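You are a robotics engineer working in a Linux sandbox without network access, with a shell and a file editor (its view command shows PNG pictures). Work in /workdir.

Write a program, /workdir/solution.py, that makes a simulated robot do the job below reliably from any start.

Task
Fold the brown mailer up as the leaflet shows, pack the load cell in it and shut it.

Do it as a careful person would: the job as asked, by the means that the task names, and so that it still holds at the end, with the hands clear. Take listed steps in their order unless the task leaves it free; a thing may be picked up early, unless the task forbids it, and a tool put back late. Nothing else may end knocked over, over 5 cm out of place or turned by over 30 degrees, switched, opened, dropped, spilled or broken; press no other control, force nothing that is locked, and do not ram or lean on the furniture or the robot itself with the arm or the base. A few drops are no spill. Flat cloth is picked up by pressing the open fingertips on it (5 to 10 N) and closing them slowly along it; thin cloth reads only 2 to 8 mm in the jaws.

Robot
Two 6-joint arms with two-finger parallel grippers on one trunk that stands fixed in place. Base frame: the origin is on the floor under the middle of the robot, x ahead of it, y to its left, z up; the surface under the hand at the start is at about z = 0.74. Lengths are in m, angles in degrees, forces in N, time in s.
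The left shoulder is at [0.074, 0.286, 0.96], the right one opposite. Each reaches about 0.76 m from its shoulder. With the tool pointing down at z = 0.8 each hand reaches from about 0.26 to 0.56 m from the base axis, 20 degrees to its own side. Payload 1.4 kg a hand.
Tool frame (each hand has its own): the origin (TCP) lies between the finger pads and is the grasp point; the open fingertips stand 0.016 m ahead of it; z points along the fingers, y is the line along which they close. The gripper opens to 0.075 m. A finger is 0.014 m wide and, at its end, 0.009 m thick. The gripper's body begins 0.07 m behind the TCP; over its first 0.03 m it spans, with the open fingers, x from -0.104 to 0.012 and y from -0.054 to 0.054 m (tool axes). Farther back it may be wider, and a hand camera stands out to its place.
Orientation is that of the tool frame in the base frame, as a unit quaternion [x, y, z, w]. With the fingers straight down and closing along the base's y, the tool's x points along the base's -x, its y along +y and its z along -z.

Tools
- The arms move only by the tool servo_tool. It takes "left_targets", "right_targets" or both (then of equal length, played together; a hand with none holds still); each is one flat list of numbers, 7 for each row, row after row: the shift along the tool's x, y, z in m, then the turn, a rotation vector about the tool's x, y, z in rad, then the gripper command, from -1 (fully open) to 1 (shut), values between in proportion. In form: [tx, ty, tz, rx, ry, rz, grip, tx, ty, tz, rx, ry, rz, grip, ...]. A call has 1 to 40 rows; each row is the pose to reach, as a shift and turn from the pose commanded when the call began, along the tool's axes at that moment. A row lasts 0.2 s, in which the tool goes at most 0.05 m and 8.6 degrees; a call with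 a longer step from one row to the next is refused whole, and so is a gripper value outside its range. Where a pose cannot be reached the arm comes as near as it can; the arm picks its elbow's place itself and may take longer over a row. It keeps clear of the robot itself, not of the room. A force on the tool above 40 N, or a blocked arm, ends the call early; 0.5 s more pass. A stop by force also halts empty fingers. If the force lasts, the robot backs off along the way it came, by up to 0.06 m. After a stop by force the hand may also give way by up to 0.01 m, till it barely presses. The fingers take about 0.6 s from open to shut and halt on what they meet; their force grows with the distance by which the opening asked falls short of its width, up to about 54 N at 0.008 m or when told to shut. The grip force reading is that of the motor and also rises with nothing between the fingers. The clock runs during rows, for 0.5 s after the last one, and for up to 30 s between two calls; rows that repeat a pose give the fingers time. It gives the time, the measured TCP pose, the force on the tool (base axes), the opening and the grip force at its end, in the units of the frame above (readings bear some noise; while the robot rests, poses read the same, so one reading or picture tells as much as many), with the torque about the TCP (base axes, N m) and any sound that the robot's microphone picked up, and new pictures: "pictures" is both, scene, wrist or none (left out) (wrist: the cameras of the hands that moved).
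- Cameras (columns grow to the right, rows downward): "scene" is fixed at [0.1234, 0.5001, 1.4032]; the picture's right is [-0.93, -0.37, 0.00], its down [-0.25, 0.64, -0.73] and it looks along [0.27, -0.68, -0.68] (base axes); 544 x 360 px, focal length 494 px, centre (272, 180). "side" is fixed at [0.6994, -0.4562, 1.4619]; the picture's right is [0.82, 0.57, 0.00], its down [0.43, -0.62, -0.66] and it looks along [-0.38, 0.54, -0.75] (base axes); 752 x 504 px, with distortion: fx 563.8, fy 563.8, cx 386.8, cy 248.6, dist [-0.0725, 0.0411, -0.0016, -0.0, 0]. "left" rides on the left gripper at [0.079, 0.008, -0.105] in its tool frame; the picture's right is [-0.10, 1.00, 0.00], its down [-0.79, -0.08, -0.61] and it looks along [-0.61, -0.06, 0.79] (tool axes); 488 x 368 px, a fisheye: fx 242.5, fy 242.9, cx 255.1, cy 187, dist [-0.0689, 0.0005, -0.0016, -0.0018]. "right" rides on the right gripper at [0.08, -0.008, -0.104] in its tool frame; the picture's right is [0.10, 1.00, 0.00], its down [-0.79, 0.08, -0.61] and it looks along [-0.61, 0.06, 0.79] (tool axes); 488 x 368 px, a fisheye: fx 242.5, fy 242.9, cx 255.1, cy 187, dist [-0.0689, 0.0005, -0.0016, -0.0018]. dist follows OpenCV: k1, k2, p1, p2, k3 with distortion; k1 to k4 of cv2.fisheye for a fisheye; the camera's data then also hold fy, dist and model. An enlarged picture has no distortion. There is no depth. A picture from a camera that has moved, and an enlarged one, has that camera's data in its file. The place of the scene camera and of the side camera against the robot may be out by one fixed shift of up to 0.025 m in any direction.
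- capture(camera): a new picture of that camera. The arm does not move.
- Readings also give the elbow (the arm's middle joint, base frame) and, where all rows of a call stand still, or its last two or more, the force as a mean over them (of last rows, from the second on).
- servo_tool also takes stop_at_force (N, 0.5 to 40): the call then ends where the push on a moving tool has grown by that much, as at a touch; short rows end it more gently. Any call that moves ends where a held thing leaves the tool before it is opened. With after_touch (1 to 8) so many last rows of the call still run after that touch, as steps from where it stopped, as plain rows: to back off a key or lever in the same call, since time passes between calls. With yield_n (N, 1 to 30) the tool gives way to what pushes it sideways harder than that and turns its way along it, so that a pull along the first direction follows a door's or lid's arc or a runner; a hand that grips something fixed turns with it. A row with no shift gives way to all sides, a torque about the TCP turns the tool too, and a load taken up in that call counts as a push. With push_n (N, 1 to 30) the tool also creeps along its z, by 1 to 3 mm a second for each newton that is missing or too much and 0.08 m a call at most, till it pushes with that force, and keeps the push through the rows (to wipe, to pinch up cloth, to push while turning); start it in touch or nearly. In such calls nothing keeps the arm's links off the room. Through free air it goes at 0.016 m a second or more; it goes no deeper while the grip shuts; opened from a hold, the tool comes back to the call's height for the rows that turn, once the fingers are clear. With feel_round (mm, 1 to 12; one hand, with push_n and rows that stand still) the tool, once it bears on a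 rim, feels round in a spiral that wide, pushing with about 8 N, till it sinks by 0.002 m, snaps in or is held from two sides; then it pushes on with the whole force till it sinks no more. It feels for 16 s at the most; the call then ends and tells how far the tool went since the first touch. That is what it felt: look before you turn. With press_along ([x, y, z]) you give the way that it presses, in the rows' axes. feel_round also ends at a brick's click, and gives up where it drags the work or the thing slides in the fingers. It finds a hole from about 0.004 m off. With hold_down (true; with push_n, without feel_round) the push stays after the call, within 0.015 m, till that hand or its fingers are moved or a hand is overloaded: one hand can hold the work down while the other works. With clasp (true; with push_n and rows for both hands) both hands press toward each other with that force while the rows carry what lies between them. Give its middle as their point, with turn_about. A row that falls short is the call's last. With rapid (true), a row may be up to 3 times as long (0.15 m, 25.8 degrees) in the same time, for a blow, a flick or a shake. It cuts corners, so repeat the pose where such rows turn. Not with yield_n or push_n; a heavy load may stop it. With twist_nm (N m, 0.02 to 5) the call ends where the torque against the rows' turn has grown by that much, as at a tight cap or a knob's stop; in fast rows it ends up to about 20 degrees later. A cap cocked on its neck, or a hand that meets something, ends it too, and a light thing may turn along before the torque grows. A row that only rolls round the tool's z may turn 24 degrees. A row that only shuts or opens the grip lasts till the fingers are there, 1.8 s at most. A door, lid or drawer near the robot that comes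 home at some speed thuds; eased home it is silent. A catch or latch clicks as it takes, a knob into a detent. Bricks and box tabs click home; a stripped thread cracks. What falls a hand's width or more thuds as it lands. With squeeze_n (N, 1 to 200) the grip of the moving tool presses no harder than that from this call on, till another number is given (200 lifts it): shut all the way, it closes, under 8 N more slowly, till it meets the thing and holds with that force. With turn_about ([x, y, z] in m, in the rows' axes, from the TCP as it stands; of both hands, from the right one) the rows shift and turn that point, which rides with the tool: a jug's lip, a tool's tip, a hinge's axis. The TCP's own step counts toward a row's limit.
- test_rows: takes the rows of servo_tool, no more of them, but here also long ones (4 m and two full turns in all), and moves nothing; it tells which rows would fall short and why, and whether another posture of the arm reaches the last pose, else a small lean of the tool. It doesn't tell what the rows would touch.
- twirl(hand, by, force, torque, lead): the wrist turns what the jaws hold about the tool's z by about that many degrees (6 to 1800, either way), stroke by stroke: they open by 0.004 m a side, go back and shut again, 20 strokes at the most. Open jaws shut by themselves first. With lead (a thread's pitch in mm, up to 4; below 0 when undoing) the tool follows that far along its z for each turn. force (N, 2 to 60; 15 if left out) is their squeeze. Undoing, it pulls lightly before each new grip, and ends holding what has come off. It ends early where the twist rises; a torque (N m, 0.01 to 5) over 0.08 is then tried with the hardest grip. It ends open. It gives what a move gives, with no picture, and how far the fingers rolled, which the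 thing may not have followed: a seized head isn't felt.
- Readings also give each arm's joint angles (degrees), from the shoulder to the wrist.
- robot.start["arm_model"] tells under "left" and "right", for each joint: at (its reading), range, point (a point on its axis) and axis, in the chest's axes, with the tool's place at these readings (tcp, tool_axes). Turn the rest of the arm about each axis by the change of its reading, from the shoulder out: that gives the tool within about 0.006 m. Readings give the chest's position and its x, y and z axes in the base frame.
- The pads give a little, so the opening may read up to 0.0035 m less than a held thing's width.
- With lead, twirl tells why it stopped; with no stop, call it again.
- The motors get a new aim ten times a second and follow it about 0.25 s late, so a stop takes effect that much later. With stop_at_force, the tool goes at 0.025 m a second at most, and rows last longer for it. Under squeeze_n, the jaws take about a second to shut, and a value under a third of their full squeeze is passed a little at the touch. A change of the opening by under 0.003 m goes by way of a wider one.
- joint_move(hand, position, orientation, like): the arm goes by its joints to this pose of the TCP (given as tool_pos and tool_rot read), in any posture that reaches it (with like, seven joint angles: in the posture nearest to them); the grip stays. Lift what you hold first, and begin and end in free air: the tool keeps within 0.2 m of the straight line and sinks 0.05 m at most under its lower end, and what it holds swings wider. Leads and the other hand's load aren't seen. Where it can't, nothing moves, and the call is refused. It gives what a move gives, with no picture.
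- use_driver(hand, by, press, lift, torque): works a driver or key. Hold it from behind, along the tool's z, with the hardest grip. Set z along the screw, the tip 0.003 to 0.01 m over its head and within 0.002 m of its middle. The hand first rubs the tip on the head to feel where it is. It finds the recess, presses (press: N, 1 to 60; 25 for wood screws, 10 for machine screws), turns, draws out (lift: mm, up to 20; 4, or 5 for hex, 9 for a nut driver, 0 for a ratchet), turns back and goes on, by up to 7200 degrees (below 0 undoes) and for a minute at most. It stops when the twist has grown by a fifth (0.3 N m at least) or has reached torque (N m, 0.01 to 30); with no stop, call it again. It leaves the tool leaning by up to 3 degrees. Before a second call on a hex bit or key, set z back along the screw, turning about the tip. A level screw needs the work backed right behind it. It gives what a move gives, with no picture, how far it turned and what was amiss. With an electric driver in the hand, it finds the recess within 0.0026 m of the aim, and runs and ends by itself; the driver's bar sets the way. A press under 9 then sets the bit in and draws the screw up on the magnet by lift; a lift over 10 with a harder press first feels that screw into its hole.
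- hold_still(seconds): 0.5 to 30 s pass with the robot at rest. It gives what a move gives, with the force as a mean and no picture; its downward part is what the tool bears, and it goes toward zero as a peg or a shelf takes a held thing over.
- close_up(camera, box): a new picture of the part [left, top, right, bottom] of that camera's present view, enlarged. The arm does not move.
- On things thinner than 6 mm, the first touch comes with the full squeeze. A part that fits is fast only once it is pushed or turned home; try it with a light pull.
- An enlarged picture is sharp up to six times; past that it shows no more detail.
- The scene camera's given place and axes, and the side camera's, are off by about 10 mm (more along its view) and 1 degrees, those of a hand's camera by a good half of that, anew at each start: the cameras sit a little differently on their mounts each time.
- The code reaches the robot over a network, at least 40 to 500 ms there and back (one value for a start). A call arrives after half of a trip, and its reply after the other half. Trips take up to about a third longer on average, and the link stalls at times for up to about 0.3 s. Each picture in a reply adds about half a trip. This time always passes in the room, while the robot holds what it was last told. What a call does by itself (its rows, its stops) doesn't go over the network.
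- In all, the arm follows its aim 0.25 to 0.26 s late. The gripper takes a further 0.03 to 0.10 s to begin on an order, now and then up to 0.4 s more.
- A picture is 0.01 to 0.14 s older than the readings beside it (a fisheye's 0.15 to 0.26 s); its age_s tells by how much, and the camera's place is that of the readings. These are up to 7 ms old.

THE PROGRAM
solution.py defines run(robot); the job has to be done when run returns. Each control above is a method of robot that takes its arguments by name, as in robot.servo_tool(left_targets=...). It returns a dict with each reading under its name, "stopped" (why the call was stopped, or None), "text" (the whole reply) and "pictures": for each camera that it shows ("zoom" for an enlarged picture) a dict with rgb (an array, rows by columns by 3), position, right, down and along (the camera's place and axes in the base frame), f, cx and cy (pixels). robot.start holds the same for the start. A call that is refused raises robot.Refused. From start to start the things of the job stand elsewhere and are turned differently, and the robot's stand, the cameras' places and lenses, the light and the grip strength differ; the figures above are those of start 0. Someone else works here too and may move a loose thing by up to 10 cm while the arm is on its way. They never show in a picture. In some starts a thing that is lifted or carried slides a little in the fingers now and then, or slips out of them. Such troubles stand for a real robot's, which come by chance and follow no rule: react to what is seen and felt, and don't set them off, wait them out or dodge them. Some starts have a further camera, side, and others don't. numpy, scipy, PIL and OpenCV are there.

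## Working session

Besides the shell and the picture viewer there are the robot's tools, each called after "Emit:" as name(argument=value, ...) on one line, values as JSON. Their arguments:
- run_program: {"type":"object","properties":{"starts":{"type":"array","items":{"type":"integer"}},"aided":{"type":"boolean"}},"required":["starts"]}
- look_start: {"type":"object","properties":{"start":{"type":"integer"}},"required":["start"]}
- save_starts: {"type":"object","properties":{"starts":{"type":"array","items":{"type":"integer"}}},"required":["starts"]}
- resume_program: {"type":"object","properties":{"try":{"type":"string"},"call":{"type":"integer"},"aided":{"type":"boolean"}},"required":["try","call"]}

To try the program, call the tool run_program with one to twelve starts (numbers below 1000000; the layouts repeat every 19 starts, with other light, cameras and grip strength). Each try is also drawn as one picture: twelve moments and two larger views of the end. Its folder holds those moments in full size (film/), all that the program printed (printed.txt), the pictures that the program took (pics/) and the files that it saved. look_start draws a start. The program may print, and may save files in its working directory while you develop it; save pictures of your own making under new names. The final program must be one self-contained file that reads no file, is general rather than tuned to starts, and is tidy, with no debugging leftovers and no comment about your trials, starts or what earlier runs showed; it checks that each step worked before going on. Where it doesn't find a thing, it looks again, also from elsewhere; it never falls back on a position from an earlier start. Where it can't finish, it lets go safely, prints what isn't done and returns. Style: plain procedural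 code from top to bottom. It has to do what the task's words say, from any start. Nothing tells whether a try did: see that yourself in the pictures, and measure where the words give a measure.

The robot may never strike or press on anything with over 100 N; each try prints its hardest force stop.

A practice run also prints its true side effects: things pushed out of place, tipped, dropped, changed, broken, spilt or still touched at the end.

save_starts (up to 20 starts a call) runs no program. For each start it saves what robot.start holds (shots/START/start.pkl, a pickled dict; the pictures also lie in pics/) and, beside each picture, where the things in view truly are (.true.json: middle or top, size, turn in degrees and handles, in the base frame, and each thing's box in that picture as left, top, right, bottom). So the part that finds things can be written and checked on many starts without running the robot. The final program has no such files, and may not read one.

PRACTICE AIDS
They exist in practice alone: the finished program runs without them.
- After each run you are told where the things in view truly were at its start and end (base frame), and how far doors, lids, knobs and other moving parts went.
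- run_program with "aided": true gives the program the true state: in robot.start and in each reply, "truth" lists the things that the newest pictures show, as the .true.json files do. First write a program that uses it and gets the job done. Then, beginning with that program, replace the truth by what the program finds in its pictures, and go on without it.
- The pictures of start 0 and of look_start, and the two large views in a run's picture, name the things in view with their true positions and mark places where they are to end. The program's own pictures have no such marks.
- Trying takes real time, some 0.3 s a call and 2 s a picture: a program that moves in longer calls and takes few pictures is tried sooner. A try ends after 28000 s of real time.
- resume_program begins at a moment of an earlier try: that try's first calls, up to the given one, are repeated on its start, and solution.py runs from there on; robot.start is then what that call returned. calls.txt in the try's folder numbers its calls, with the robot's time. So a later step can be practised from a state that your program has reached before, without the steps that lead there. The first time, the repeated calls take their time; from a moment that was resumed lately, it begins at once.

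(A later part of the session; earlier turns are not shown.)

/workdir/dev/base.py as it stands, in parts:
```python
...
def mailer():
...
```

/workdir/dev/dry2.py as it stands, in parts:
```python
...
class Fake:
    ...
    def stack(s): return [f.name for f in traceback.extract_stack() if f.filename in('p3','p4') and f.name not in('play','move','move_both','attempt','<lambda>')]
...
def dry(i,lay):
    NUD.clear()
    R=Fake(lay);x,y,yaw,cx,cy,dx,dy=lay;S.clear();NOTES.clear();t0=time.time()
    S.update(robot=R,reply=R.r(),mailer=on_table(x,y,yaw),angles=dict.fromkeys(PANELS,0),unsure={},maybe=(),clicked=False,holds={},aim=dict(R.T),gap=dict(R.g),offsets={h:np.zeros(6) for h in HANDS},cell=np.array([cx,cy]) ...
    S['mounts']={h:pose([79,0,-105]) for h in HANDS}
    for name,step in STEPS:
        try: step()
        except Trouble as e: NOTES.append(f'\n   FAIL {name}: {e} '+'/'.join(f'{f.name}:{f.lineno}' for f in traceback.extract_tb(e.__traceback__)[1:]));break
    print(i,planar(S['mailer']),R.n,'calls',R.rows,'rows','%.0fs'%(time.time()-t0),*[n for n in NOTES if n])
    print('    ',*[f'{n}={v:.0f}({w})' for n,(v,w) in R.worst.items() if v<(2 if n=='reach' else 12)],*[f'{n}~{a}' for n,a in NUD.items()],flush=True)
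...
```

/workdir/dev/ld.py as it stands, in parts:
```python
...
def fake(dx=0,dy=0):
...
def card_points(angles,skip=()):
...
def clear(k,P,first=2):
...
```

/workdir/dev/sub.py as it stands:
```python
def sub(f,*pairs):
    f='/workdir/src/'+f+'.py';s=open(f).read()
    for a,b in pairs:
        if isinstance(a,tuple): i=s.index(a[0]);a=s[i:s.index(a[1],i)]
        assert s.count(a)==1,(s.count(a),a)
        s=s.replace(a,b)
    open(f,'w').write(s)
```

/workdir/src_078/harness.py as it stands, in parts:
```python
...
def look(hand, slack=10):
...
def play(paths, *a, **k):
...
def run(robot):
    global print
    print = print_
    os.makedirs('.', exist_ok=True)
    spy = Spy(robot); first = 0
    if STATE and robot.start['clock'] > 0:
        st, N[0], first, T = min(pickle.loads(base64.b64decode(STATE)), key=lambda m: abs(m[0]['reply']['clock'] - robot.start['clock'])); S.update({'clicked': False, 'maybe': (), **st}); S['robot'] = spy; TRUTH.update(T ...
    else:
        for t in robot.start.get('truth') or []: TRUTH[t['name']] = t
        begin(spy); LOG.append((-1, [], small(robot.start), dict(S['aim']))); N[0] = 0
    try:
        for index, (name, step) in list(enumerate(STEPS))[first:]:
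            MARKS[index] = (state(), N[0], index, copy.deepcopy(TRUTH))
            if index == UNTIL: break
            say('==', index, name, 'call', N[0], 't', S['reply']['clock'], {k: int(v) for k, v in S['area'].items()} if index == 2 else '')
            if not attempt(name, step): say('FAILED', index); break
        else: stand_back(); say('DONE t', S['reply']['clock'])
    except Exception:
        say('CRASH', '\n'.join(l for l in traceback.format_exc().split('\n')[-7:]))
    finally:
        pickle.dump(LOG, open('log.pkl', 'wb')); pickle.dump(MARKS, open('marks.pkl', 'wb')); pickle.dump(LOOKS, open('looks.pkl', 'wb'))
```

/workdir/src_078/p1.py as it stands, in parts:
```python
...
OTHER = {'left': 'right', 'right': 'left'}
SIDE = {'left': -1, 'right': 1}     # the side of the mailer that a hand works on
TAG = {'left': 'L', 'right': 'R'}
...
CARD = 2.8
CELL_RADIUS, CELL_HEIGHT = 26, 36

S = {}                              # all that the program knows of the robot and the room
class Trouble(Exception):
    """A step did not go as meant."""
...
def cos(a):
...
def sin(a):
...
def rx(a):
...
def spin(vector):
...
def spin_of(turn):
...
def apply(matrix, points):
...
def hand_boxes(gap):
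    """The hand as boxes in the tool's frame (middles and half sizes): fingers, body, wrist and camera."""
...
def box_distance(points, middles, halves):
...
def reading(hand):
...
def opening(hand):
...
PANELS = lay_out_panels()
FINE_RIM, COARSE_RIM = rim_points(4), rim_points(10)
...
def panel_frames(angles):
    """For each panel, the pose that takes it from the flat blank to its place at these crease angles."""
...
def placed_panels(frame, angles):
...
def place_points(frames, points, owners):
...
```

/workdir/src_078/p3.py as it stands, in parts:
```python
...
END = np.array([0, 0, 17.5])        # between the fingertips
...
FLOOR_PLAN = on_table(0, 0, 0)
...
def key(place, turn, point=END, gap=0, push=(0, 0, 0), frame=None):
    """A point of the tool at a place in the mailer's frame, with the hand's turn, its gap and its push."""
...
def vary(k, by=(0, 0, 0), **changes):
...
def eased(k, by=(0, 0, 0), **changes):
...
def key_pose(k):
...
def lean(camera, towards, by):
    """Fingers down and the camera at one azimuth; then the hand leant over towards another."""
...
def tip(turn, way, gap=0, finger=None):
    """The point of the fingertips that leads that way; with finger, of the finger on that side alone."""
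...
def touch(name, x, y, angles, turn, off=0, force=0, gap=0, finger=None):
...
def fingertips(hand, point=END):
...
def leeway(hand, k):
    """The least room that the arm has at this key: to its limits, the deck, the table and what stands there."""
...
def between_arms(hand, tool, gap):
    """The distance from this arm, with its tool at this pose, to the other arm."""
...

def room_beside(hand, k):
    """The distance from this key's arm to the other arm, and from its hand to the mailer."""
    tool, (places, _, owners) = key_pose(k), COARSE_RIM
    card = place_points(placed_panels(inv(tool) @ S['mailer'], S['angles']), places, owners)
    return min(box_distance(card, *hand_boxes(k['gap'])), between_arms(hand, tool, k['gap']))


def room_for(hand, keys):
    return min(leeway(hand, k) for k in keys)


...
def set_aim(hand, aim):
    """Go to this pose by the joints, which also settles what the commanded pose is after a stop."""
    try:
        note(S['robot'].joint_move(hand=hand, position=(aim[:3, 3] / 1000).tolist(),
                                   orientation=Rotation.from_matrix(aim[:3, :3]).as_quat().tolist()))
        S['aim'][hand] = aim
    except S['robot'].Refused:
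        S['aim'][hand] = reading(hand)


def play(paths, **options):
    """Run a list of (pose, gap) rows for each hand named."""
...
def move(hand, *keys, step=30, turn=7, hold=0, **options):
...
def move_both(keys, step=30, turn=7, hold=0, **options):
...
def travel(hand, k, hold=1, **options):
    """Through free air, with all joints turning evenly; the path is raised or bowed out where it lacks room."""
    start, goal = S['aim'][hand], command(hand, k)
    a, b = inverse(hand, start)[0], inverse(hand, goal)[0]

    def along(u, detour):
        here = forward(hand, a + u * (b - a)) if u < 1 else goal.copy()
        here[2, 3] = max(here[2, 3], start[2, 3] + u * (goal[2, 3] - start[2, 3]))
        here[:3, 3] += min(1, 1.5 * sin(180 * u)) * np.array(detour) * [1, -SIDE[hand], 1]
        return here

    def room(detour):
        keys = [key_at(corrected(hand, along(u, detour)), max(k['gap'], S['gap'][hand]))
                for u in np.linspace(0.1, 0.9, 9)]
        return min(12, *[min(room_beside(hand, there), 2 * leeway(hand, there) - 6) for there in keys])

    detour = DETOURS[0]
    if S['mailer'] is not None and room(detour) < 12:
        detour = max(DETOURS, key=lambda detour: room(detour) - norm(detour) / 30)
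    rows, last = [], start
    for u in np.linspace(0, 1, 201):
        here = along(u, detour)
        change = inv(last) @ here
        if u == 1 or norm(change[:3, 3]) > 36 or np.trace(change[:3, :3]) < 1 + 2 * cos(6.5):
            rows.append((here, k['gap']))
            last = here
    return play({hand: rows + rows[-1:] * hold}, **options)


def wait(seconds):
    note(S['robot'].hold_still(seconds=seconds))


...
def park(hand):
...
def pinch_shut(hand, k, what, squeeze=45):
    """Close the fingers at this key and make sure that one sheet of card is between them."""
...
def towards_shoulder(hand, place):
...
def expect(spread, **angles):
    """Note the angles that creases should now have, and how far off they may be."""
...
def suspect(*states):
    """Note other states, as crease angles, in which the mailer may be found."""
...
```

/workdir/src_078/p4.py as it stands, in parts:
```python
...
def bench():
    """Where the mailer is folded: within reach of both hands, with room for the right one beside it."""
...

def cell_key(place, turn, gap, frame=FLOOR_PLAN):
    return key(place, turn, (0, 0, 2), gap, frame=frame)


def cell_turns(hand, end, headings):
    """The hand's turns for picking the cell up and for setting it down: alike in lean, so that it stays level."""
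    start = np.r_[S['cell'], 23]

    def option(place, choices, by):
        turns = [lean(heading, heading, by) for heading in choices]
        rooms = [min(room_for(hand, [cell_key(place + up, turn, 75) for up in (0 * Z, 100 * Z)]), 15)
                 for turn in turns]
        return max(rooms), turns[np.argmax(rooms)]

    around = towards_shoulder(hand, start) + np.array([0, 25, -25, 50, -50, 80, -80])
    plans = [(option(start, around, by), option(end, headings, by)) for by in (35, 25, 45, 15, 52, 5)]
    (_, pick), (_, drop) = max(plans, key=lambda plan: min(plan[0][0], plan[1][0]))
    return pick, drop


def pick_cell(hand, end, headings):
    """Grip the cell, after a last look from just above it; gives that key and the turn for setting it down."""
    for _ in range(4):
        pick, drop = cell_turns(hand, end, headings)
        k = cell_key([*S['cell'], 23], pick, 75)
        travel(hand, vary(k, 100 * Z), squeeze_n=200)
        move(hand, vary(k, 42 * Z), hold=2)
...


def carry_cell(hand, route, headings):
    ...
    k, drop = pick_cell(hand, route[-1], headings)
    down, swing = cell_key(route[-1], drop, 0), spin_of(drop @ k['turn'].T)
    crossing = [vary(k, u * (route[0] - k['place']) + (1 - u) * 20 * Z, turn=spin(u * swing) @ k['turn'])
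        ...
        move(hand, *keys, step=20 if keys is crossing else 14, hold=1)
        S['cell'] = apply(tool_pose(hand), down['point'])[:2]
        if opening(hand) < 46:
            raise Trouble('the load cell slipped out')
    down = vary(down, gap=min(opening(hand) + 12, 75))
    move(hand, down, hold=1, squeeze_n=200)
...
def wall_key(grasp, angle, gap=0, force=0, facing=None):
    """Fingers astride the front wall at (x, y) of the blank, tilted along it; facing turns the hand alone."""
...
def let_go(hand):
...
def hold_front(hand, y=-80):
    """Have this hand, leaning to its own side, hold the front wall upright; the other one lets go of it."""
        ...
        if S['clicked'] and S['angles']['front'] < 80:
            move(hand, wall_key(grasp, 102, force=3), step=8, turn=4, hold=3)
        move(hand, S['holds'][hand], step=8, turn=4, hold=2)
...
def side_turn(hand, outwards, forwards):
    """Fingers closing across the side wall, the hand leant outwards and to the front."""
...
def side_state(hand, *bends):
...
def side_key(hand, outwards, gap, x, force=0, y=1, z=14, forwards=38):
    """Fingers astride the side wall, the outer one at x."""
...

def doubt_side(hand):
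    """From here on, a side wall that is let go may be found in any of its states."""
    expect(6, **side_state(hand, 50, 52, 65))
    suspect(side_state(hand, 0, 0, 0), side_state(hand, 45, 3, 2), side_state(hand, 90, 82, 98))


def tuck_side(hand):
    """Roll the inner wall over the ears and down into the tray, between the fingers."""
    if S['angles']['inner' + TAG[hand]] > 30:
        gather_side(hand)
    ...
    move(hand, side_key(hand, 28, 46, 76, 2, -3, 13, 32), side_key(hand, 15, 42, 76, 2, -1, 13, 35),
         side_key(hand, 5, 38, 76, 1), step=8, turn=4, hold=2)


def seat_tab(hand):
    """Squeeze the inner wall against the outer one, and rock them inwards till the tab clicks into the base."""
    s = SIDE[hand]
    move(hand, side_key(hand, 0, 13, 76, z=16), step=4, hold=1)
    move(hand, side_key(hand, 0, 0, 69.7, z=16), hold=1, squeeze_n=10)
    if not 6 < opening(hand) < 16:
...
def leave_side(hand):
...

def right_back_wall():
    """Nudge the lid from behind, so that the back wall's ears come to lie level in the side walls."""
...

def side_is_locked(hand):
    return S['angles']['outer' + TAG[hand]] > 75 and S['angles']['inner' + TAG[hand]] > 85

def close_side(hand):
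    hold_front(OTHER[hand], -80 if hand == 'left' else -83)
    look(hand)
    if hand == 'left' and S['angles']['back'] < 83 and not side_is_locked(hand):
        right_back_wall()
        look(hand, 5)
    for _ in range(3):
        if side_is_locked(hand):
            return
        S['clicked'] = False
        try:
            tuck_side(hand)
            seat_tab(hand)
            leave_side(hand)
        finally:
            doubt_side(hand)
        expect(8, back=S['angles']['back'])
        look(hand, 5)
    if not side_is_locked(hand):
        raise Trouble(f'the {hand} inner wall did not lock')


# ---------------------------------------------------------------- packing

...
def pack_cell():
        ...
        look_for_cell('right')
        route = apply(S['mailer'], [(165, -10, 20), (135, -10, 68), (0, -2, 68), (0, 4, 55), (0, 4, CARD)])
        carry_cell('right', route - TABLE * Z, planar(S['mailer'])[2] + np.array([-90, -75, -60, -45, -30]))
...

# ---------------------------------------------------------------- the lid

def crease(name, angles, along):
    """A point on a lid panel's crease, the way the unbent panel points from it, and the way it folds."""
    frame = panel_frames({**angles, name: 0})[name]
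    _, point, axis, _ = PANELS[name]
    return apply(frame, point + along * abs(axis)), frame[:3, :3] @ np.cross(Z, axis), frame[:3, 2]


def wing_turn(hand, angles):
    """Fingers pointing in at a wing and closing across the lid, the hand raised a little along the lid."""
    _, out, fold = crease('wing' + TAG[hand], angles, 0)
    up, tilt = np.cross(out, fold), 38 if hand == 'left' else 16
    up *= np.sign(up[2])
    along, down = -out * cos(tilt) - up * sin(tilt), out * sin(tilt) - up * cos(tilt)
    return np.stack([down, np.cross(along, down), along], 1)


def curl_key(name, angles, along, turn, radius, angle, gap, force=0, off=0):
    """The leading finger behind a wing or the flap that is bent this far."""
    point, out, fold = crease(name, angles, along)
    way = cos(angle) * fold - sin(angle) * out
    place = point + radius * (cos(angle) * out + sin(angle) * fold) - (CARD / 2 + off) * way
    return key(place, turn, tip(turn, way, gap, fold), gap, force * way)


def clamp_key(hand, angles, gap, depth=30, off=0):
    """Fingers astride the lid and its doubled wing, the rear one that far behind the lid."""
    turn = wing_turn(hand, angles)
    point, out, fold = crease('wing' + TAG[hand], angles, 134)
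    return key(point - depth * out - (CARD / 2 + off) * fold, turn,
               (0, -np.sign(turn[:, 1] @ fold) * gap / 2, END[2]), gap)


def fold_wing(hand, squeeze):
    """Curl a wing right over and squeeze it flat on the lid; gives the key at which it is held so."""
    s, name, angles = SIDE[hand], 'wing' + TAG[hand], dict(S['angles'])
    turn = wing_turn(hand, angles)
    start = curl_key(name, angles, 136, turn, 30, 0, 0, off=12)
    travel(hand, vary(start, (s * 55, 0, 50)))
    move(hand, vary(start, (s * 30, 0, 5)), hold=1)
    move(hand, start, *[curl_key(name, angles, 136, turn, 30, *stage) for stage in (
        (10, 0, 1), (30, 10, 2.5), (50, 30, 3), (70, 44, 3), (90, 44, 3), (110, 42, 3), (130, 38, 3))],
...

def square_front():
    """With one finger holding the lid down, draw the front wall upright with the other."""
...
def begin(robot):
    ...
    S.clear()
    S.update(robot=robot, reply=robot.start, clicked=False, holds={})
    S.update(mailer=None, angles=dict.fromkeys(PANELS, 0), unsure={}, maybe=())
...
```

```bash
cd /workdir; cat > /tmp/e.py <<'E'
exec(open('dev/sub.py').read())
sub('p3',
("""        S['aim'][hand] = aim
    except S['robot'].Refused:
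        S['aim'][hand] = reading(hand)
""","""        S['aim'][hand] = aim
        S['adrift'].discard(hand)
    except S['robot'].Refused:
        S['aim'][hand] = reading(hand)
        S['adrift'].add(hand)
"""),
("""    return play({hand: rows + rows[-1:] * hold}, **options)


def wait""","""    play({hand: rows + rows[-1:] * hold}, **options)
    if hand in S['adrift']:
        set_aim(hand, goal)


def wait"""))
sub('p4',
("clicked=False, holds={})","clicked=False, holds={}, adrift=set())"),
("""def cell_key(place, turn, gap, frame=FLOOR_PLAN):
    return key(place, turn, (0, 0, 2), gap, frame=frame)
""","""def cell_key(place, turn, gap, load=0):
    return key(place, turn, (0, 0, 2), gap, load * Z, FLOOR_PLAN)
"""),
(("def cell_turns","def pick_cell"),'''def cell_turns(hand, end, headings):
    """The hand's turns for picking the cell up and for setting it down: alike in lean, so that it stays level."""
    start = np.r_[S['cell'], 23]

    def room(place, turn):
        keys = [cell_key(place + up * Z, turn, 66) for up in (0, 50, 100)]
        return min(15, room_for(hand, keys), *[room_by_card(k) + 12 for k in keys[1:]])

    def option(place, choices, by):
        return max(((room(place, turn), turn) for turn in (lean(a, a, by) for a in choices)), key=lambda pair: pair[0])

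    around = towards_shoulder(hand, start) + np.array([0, 25, -25, 50, -50, 80, -80])
    plans = [(option(start, around, by), option(end, headings, by)) for by in (38, 45, 30, 22, 52, 15, 5)]
    (_, pick), (_, drop) = max(plans, key=lambda plan: min(plan[0][0], plan[1][0]))
    return pick, drop


'''),
(("    down, swing = cell_key(route[-1], drop, 0)","        S['cell'] = apply(tool_pose"),'''    k, down = vary(k, push=CELL_WEIGHT * Z), cell_key(route[-1], drop, 0, CELL_WEIGHT)
    swing = spin_of(drop @ k['turn'].T)
    crossing = [vary(k, u * (route[0] - k['place']) + (1 - u) * 20 * Z, turn=spin(u * swing) @ k['turn'])
                for u in np.linspace(0, 1, 6)]
    entering = [vary(down, place=place) for place in route[1:-1]] + [vary(down, 12 * Z)]
    for keys in (crossing, entering, [down, eased(down)]):
        move(hand, *keys, step=20 if keys is crossing else 12, hold=1)
'''),
("    down = vary(down, gap=min(opening(hand) + 12, 75))","    down = eased(down, gap=min(opening(hand) + 12, 75))"),
("(135, -10, 68), (0, -2, 68), (0, 4, 55)","(135, -10, 72), (0, -4, 72), (0, 4, 55)"),
("""            move(hand, wall_key(grasp, 102, force=3), step=8, turn=4, hold=3)""","""            move(hand, wall_key(grasp, 75, force=7), wall_key(grasp, 102, force=8), step=8, turn=4, hold=3)"""),
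(("def right_back_wall","def side_is_locked"),'''def crease(name, angles, along):
    """A point on a lid panel's crease, the way the unbent panel points from it, and the way it folds."""
    frame = panel_frames({**angles, name: 0})[name]
    _, point, axis, _ = PANELS[name]
    return apply(frame, point + along * abs(axis)), frame[:3, :3] @ np.cross(Z, axis), frame[:3, 2]


def wing_turn(hand, angles, tilt):
    """Fingers pointing in at a wing and closing across the lid, the hand raised so far along the lid."""
    _, out, fold = crease('wing' + TAG[hand], angles, 0)
    up = np.cross(out, fold)
    up *= np.sign(up[2])
    along, down = -out * cos(tilt) - up * sin(tilt), out * sin(tilt) - up * cos(tilt)
    return np.stack([down, np.cross(along, down), along], 1)


def lid_key(hand, angles, gap=0, force=0):
    """Fingers astride the lid, from its side and across the flat wing."""
    point, out, _ = crease('wing' + TAG[hand], angles, 130)
    return key(point - 18 * out, wing_turn(hand, angles, 38 if hand == 'left' else 28), END, gap, -force * Z)


def grip_lid(hand):
    k = lid_key(hand, S['angles'], 44)
    travel(hand, vary(k, (SIDE[hand] * 100, 0, 60)))
    move(hand, vary(k, (SIDE[hand] * 70, 0, 15)), hold=1)
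    move(hand, k, step=10, hold=1)
    pinch_shut(hand, k, 'lid')


def leave_lid(hand):
    k = lid_key(hand, S['angles'], 44)
    move(hand, vary(k, gap=0), turn=4, hold=1)
    move(hand, k, squeeze_n=200)
    move(hand, vary(k, (SIDE[hand] * 85, 0, 15)), vary(k, (SIDE[hand] * 110, 0, 60)), step=15)


def seat_with_lid_drawn(hand):
    """Seat the tab while the other hand holds the back wall upright: its ear cannot enter a locked wall."""
    other = OTHER[hand]
    let_go(other)
    expect(12, front=58)
    grip_lid(other)
    expect(12, back=86)
    move(other, lid_key(other, {'back': 78}, force=1), lid_key(other, {'back': 93}, force=4), step=6, turn=4, hold=2)
    seat_tab(hand)
    leave_lid(other)


'''),
(("def close_side","# ---------------------------------------------------------------- packing"),'''def close_side(hand):
    for _ in range(3):
        hold_front(OTHER[hand], -80 if hand == 'left' else -83)
        look(hand, 5)
        if side_is_locked(hand):
            return
        S['clicked'] = False
        try:
            tuck_side(hand)
            if S['angles']['back'] > 80:
                seat_tab(hand)
            else:
                seat_with_lid_drawn(hand)
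            leave_side(hand)
        finally:
            doubt_side(hand)
        look(hand, 5)
        if side_is_locked(hand):
            return
    raise Trouble(f'the {hand} inner wall did not lock')


'''),
(("def doubt_side","def tuck_side"),'''def doubt_side(hand):
    """Unless its tab has clicked, a side wall that is let go may be found in any of its states."""
    expect(3, **side_state(hand, 90, 82, 98))
    if not S['clicked']:
        expect(6, **side_state(hand, 50, 52, 65))
        suspect(side_state(hand, 0, 0, 0), side_state(hand, 45, 3, 2), side_state(hand, 90, 82, 98))


'''),
("""         side_key(hand, 5, 38, 76, 1), step=8, turn=4, hold=2)
""","""         side_key(hand, 5, 38, 76, 1), step=8, turn=4, hold=2)
    move(hand, side_key(hand, 0, 13, 76, z=16), step=4, hold=1)
"""),
("""    move(hand, side_key(hand, 0, 13, 76, z=16), step=4, hold=1)
    move(hand, side_key(hand, 0, 0, 69.7""","""    move(hand, side_key(hand, 0, 0, 69.7"""),
(("# ---------------------------------------------------------------- the lid","def square_front"),'''# ---------------------------------------------------------------- the lid

WING_TILT = {'left': 38, 'right': 16}


def curl_key(name, angles, along, turn, radius, angle, gap, force=0, off=0):
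    """The leading finger behind a wing or the flap that is bent this far."""
    point, out, fold = crease(name, angles, along)
    way = cos(angle) * fold - sin(angle) * out
    place = point + radius * (cos(angle) * out + sin(angle) * fold) - (CARD / 2 + off) * way
    return key(place, turn, tip(turn, way, gap, fold), gap, force * way)


def clamp_key(hand, angles, gap=0, depth=14, off=-CARD):
    """Fingers astride the lid and its doubled wing, the rear one that far behind the lid."""
    turn = wing_turn(hand, angles, WING_TILT[hand])
    point, out, fold = crease('wing' + TAG[hand], angles, 134)
    return key(point - depth * out - (CARD / 2 + off) * fold, turn,
               (0, -np.sign(turn[:, 1] @ fold) * gap / 2, END[2]), gap)


def fold_wing(hand, squeeze):
    """Curl a wing right over, and squeeze it flat on the lid."""
    s, name, angles = SIDE[hand], 'wing' + TAG[hand], dict(S['angles'])
    turn = wing_turn(hand, angles, WING_TILT[hand])
    stages = [(0, 0, 0, 12), (10, 0, 1), (30, 10, 2.5), (50, 30, 3), (70, 44, 3), (90, 44, 3), (110, 42, 3), (130, 38, 3)]
    if angles[name] > 70:
        stages = [(90, 44, 0, 14)] + stages[-2:]
    keys = [curl_key(name, angles, 136, turn, 30, *stage) for stage in stages]
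    travel(hand, vary(keys[0], (s * 55, 0, 50)))
    move(hand, vary(keys[0], (s * 30, 0, 5)), hold=1)
    expect(30, **{name: 90})
    move(hand, *keys, step=8, hold=1)
    move(hand, vary(clamp_key(hand, angles, 20, 30, 0), push=-2 * s * X), step=8, hold=1)
    move(hand, clamp_key(hand, angles, 12), clamp_key(hand, angles), step=6, hold=2, squeeze_n=squeeze)
    if not 3 < opening(hand) < 9:
        expect(40, **{name: 50})
        raise Trouble(f'the {hand} wing did not fold')
    expect(3, **{name: 170})


def leave_wing(hand, angles):
    k = clamp_key(hand, angles, 52, off=4)
    move(hand, clamp_key(hand, angles), hold=1)
    move(hand, k, hold=1, squeeze_n=200)
    expect(20, **{'wing' + TAG[hand]: 97})
    move(hand, vary(k, SIDE[hand] * 70 * X), step=12)
    move(hand, vary(k, (SIDE[hand] * 100, 0, 50)))


def flap_turn(forwards):
    return rx(forwards) @ lean(180, 180, 30)


def vee_key(angles, forwards, radius, force):
    """The front finger on the bent flap and the rear one on the lid, so that the flap cannot spring back."""
    turn, bend = flap_turn(forwards), angles['flap']
    point, out, fold = crease('flap', angles, -5)
    way = cos(bend) * fold - sin(bend) * out
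    side, rear, front = np.sign(turn[:, 1] @ fold), tip(turn, fold) * X, tip(turn, way) * X
    place = point + radius * (cos(bend) * out + sin(bend) * fold) - CARD / 2 * way + turn @ (rear - front)
    gap = (place - point + CARD / 2 * fold) @ fold / abs(turn[:, 1] @ fold)
    return key(place - side * gap * turn[:, 1], turn, rear + [0, -side * gap / 2, END[2]], gap, force * fold)


def fold_wings():
    """Fold both wings while the other hand steadies the lid; the right hand stays on its wing."""
    if S['angles']['wingR'] > 130:
        expect(20, wingR=100)
    park('right')
    look('left')
    steadied = max(S['angles']['wingL'], S['angles']['wingR']) < 70
    if steadied:
        grip_lid('left')
        move('left', lid_key('left', S['angles'], force=5))
    else:
        park('left')
    look('right', 5)
    fold_wing('right', 50)
    if steadied:
        leave_lid('left')
    if S['angles']['lid'] > 15:
        expect(6, back=86, lid=5)
    clamp = vary(clamp_key('right', S['angles']), push=np.array([0, 1, -7]))
    move('right', clamp, step=8, turn=4, hold=1)
    expect(4, lid=S['angles']['lid'])
    look('left', 5)
    if S['angles']['wingL'] < 75:
        fold_wing('left', 15)
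        leave_wing('left', S['angles'])
        look('left', 5)
    if S['angles']['wingL'] < 75:
        raise Trouble('the left wing does not stay in')


def fold_flap(angles):
    """Curl the flap over while the right hand holds the lid, and keep it so between the left hand's fingers."""
    clamp = clamp_key('right', angles)
    start, *keys = (curl_key('flap', angles, -5, flap_turn(forwards), 34, *stage) for forwards, *stage in (
        (20, 0, 0, 0, 14), (20, 8, 0, 3), (20, 22, 10, 4.5), (18, 38, 20, 5), (15, 55, 30, 5.5), (10, 70, 44, 5.5),
        (8, 90, 44, 5.5), (5, 108, 42, 5.5)))
    travel('left', vary(start, 45 * Z))
    move('left', start, step=15, hold=1)
    expect(30, flap=55)
    for k in keys:
        move_both({'left': k, 'right': vary(clamp, push=np.array([0, -0.6 * k['push'][1], -7]))}, step=10, hold=1)
    if norm(fingertips('left', k['point']) - k['place']) > 13:
        raise Trouble('the tuck flap did not bend')
    move_both({'left': vee_key({**angles, 'flap': 110}, 0, 26, 0), 'right': vary(clamp, push=-7 * Z)},
              step=8, turn=4, hold=2, squeeze_n=30)


def shut_lid():
    """Fold the wings and the flap, swing the lid down so that they enter the tray, and press it home."""
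    fold_wings()
    upright = dict(S['angles'])
    fold_flap(upright)
    leave_wing('right', upright)
    park('right')
    expect(8, front=82, back=88, flap=88)
    expect(30, lid=70)
    for rise, lid, flap, forwards, radius, force in (
            (0.3, 20, 113, 0, 26, 1.5), (0.7, 35, 115, 0, 26, 2), (1, 48, 115, 5, 26, 2.5), (1, 60, 113, 12, 23, 2.5),
            (1, 70, 107, 15, 20, 3)):
        angles = {'back': upright['back'] + rise * (89 - upright['back']), 'lid': lid, 'flap': flap}
        move('left', vee_key(angles, forwards, radius, force), step=8, turn=4, hold=1)

    def pressed(lid, forwards, gap, force):
        return touch('lid', -5, 152, {'back': 90, 'lid': lid}, flap_turn(forwards), 0, force, gap, Y)

    move('left', pressed(72, 5, 50, 3.5), pressed(72, 0, 60, 3.5), step=8, turn=4, hold=1, squeeze_n=200)
    move('left', pressed(82, 0, 60, 4), pressed(90, 0, 60, 5), pressed(90, 0, 60, 10), step=6, hold=3)
    k = pressed(90, 0, 60, 0)
    move('left', k, vary(k, 15 * Z), vary(k, (-30, 0, 70)), step=10)
    expect(12, lid=92)
    suspect({'lid': 55, 'flap': 50})
    look('left')
    if S['angles']['back'] + S['angles']['lid'] < 172:
        raise Trouble('the lid does not stay shut')


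'''))
sub('p1',("CELL_RADIUS, CELL_HEIGHT = 26, 36","CELL_RADIUS, CELL_HEIGHT, CELL_WEIGHT = 26, 36, 4"))
sub('p3',(("def room_beside","def room_for"),'''def room_by_card(k):
    places, _, owners = COARSE_RIM
    card = place_points(placed_panels(inv(key_pose(k)) @ S['mailer'], S['angles']), places, owners)
    return box_distance(card, *hand_boxes(k['gap']))


def room_beside(hand, k):
    """The distance from this key's arm to the other arm, and from its hand to the mailer."""
    return min(room_by_card(k), between_arms(hand, key_pose(k), k['gap']))


'''))
E
python3 /tmp/e.py; sed -i "s/clicked=False,holds={},/clicked=False,holds={},adrift=set(),/" dev/dry2.py; sed -i "s/S.update({'clicked': False, 'maybe': (), \*\*st})/S.update({'clicked': False, 'maybe': (), 'adrift': set(), **st})/" src/harness.py
cat > dev/t8.py <<'E'
exec(open('/workdir/dev/ld.py').read())
def place(h,k):
    T=key_pose(k);S.setdefault('reply',{}).update({h+'_tool_pos':T[:3,3]/1000,h+'_tool_rot':Rotation.from_matrix(T[:3,:3]).as_quat(),h+'_opening':k['gap']/1000})
for dx,dy in ((0,0),(0,200),(150,100)):
  fake(dx,dy);S['mailer']=bench()
  for tilt in (16,28,38):
    out=[]
    for back in (58,65,78,93):
        A=dict(front=58,back=back,outerR=48,topR=3,frontearR=85,backearR=85,frontearL=89,backearL=89,outerL=90,topL=72,innerL=102);S['angles'].update(A)
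        P=card_points(A,('lid','wingR','flap'));point,o,_=crease('wingR',A,130);v=[]
        for rock in (0,-16):
          place('left',key((-69.7,0,15),side_turn('left',rock,38),END,9))
          for sh,g in (((0,0,0),44),((70,0,15),44),((35,0,7),44),((100,0,60),44)):
            k=key(point-18*o+sh,wing_turn('right',A,tilt),END,g);v.append((clear(k,P,0),leeway('right',k),between_arms('right',key_pose(k),g)))
        out.append(np.min(v,0))
    print(dx,dy,tilt,*out)
E
python3 dev/t8.py
```

```text
0 0 16 [ 33. -33.  57.] [29. 14. 50.] [23. 20. 43.] [16. 23. 13.]
0 0 28 [ 35. -89.  56.] [ 31. -10.  49.] [25. 50. 34.] [ 20.  54. -10.]
0 0 38 [  36. -176.   54.] [ 31. -50.  45.] [27. 61. 28.] [ 23.  81. -24.]
0 200 16 [33. 10. 57.] [29. 14. 50.] [23. 20. 43.] [16. 23. 39.]
0 200 28 [  35. -165.   56.] [ 31. -54.  49.] [25. 50. 42.] [20. 54. 14.]
0 200 38 [  36. -387.   54.] [  31. -247.   45.] [27. -9. 31.] [23. 81. -5.]
150 100 16 [33. 10. 57.] [29. 14. 50.] [23. 20. 43.] [16. 23. 22.]
150 100 28 [ 35. -57.  56.] [31. 41. 49.] [25. 50. 35.] [20. 54. -3.]
150 100 38 [  36. -217.   54.] [ 31. -66.  45.] [27. 76. 27.] [ 23.  81. -21.]
```

```bash
cd /workdir; cat > dev/t8.py <<'E'
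exec(open('/workdir/dev/ld.py').read())
def place(h,k):
    T=key_pose(k);S.setdefault('reply',{}).update({h+'_tool_pos':T[:3,3]/1000,h+'_tool_rot':Rotation.from_matrix(T[:3,:3]).as_quat(),h+'_opening':k['gap']/1000})
for dx,dy in ((0,0),(0,200),(100,100)):
  fake(dx,dy);S['mailer']=bench()
  for tilt in (12,16,20):
    out=[]
    for back in (58,64,93):
        A=dict(front=58,back=back,outerR=48,topR=3,frontearR=85,backearR=85,frontearL=89,backearL=89,outerL=90,topL=72,innerL=102);S['angles'].update(A)
        point,o,_=crease('wingR',A,134);v=[];w=[]
        for sh,g in (((0,0,0),44),((70,0,10),44),((80,0,50),44)):
            k=key(point-18*o+sh,wing_turn('right',A,tilt),END,g);v.append(leeway('right',k))
            for rock in (0,-16):
              place('left',key((-69.7,0,15),side_turn('left',rock,38),END,9));w.append(between_arms('right',key_pose(k),g))
        out+=[np.array(v)]+[np.array(w)]*(back==93)
    print(dx,dy,tilt,*out)
E
python3 dev/t8.py
```

```text
0 0 12 [ 5. 15. 25.] [ 8. 18. 26.] [18. 28. 34.] [ 63.  21. 130.  85. 139.  80.]
0 0 16 [14. 24.  8.] [17. 27. 37.] [27. 37. 47.] [ 63.  13. 129.  79. 139.  79.]
0 0 20 [ 22.  17. -28.] [26. 36. 35.] [37. 47. 59.] [ 63.   6. 129.  73. 138.  78.]
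0 200 12 [ 5. 15. 51.] [ 8. 18. 57.] [18. 28. 68.] [ 63.  39. 130. 104. 139. 107.]
0 200 16 [14. 24. 53.] [17. 27. 59.] [27. 37. 77.] [ 63.  38. 129. 104. 139. 107.]
0 200 20 [-10.  32.  57.] [26. 36. 64.] [37. 47. 84.] [ 63.  30. 129.  99. 138. 106.]
100 100 12 [ 5. 15. 29.] [ 8. 18. 33.] [18. 28. 54.] [ 63.  29. 130.  95. 139.  89.]
100 100 16 [14. 24. 36.] [17. 27. 41.] [27. 37. 64.] [ 63.  21. 129.  89. 139.  89.]
100 100 20 [22. 32. 45.] [26. 36. 50.] [37. 47. 74.] [ 63.  13. 129.  82. 138.  88.]
```

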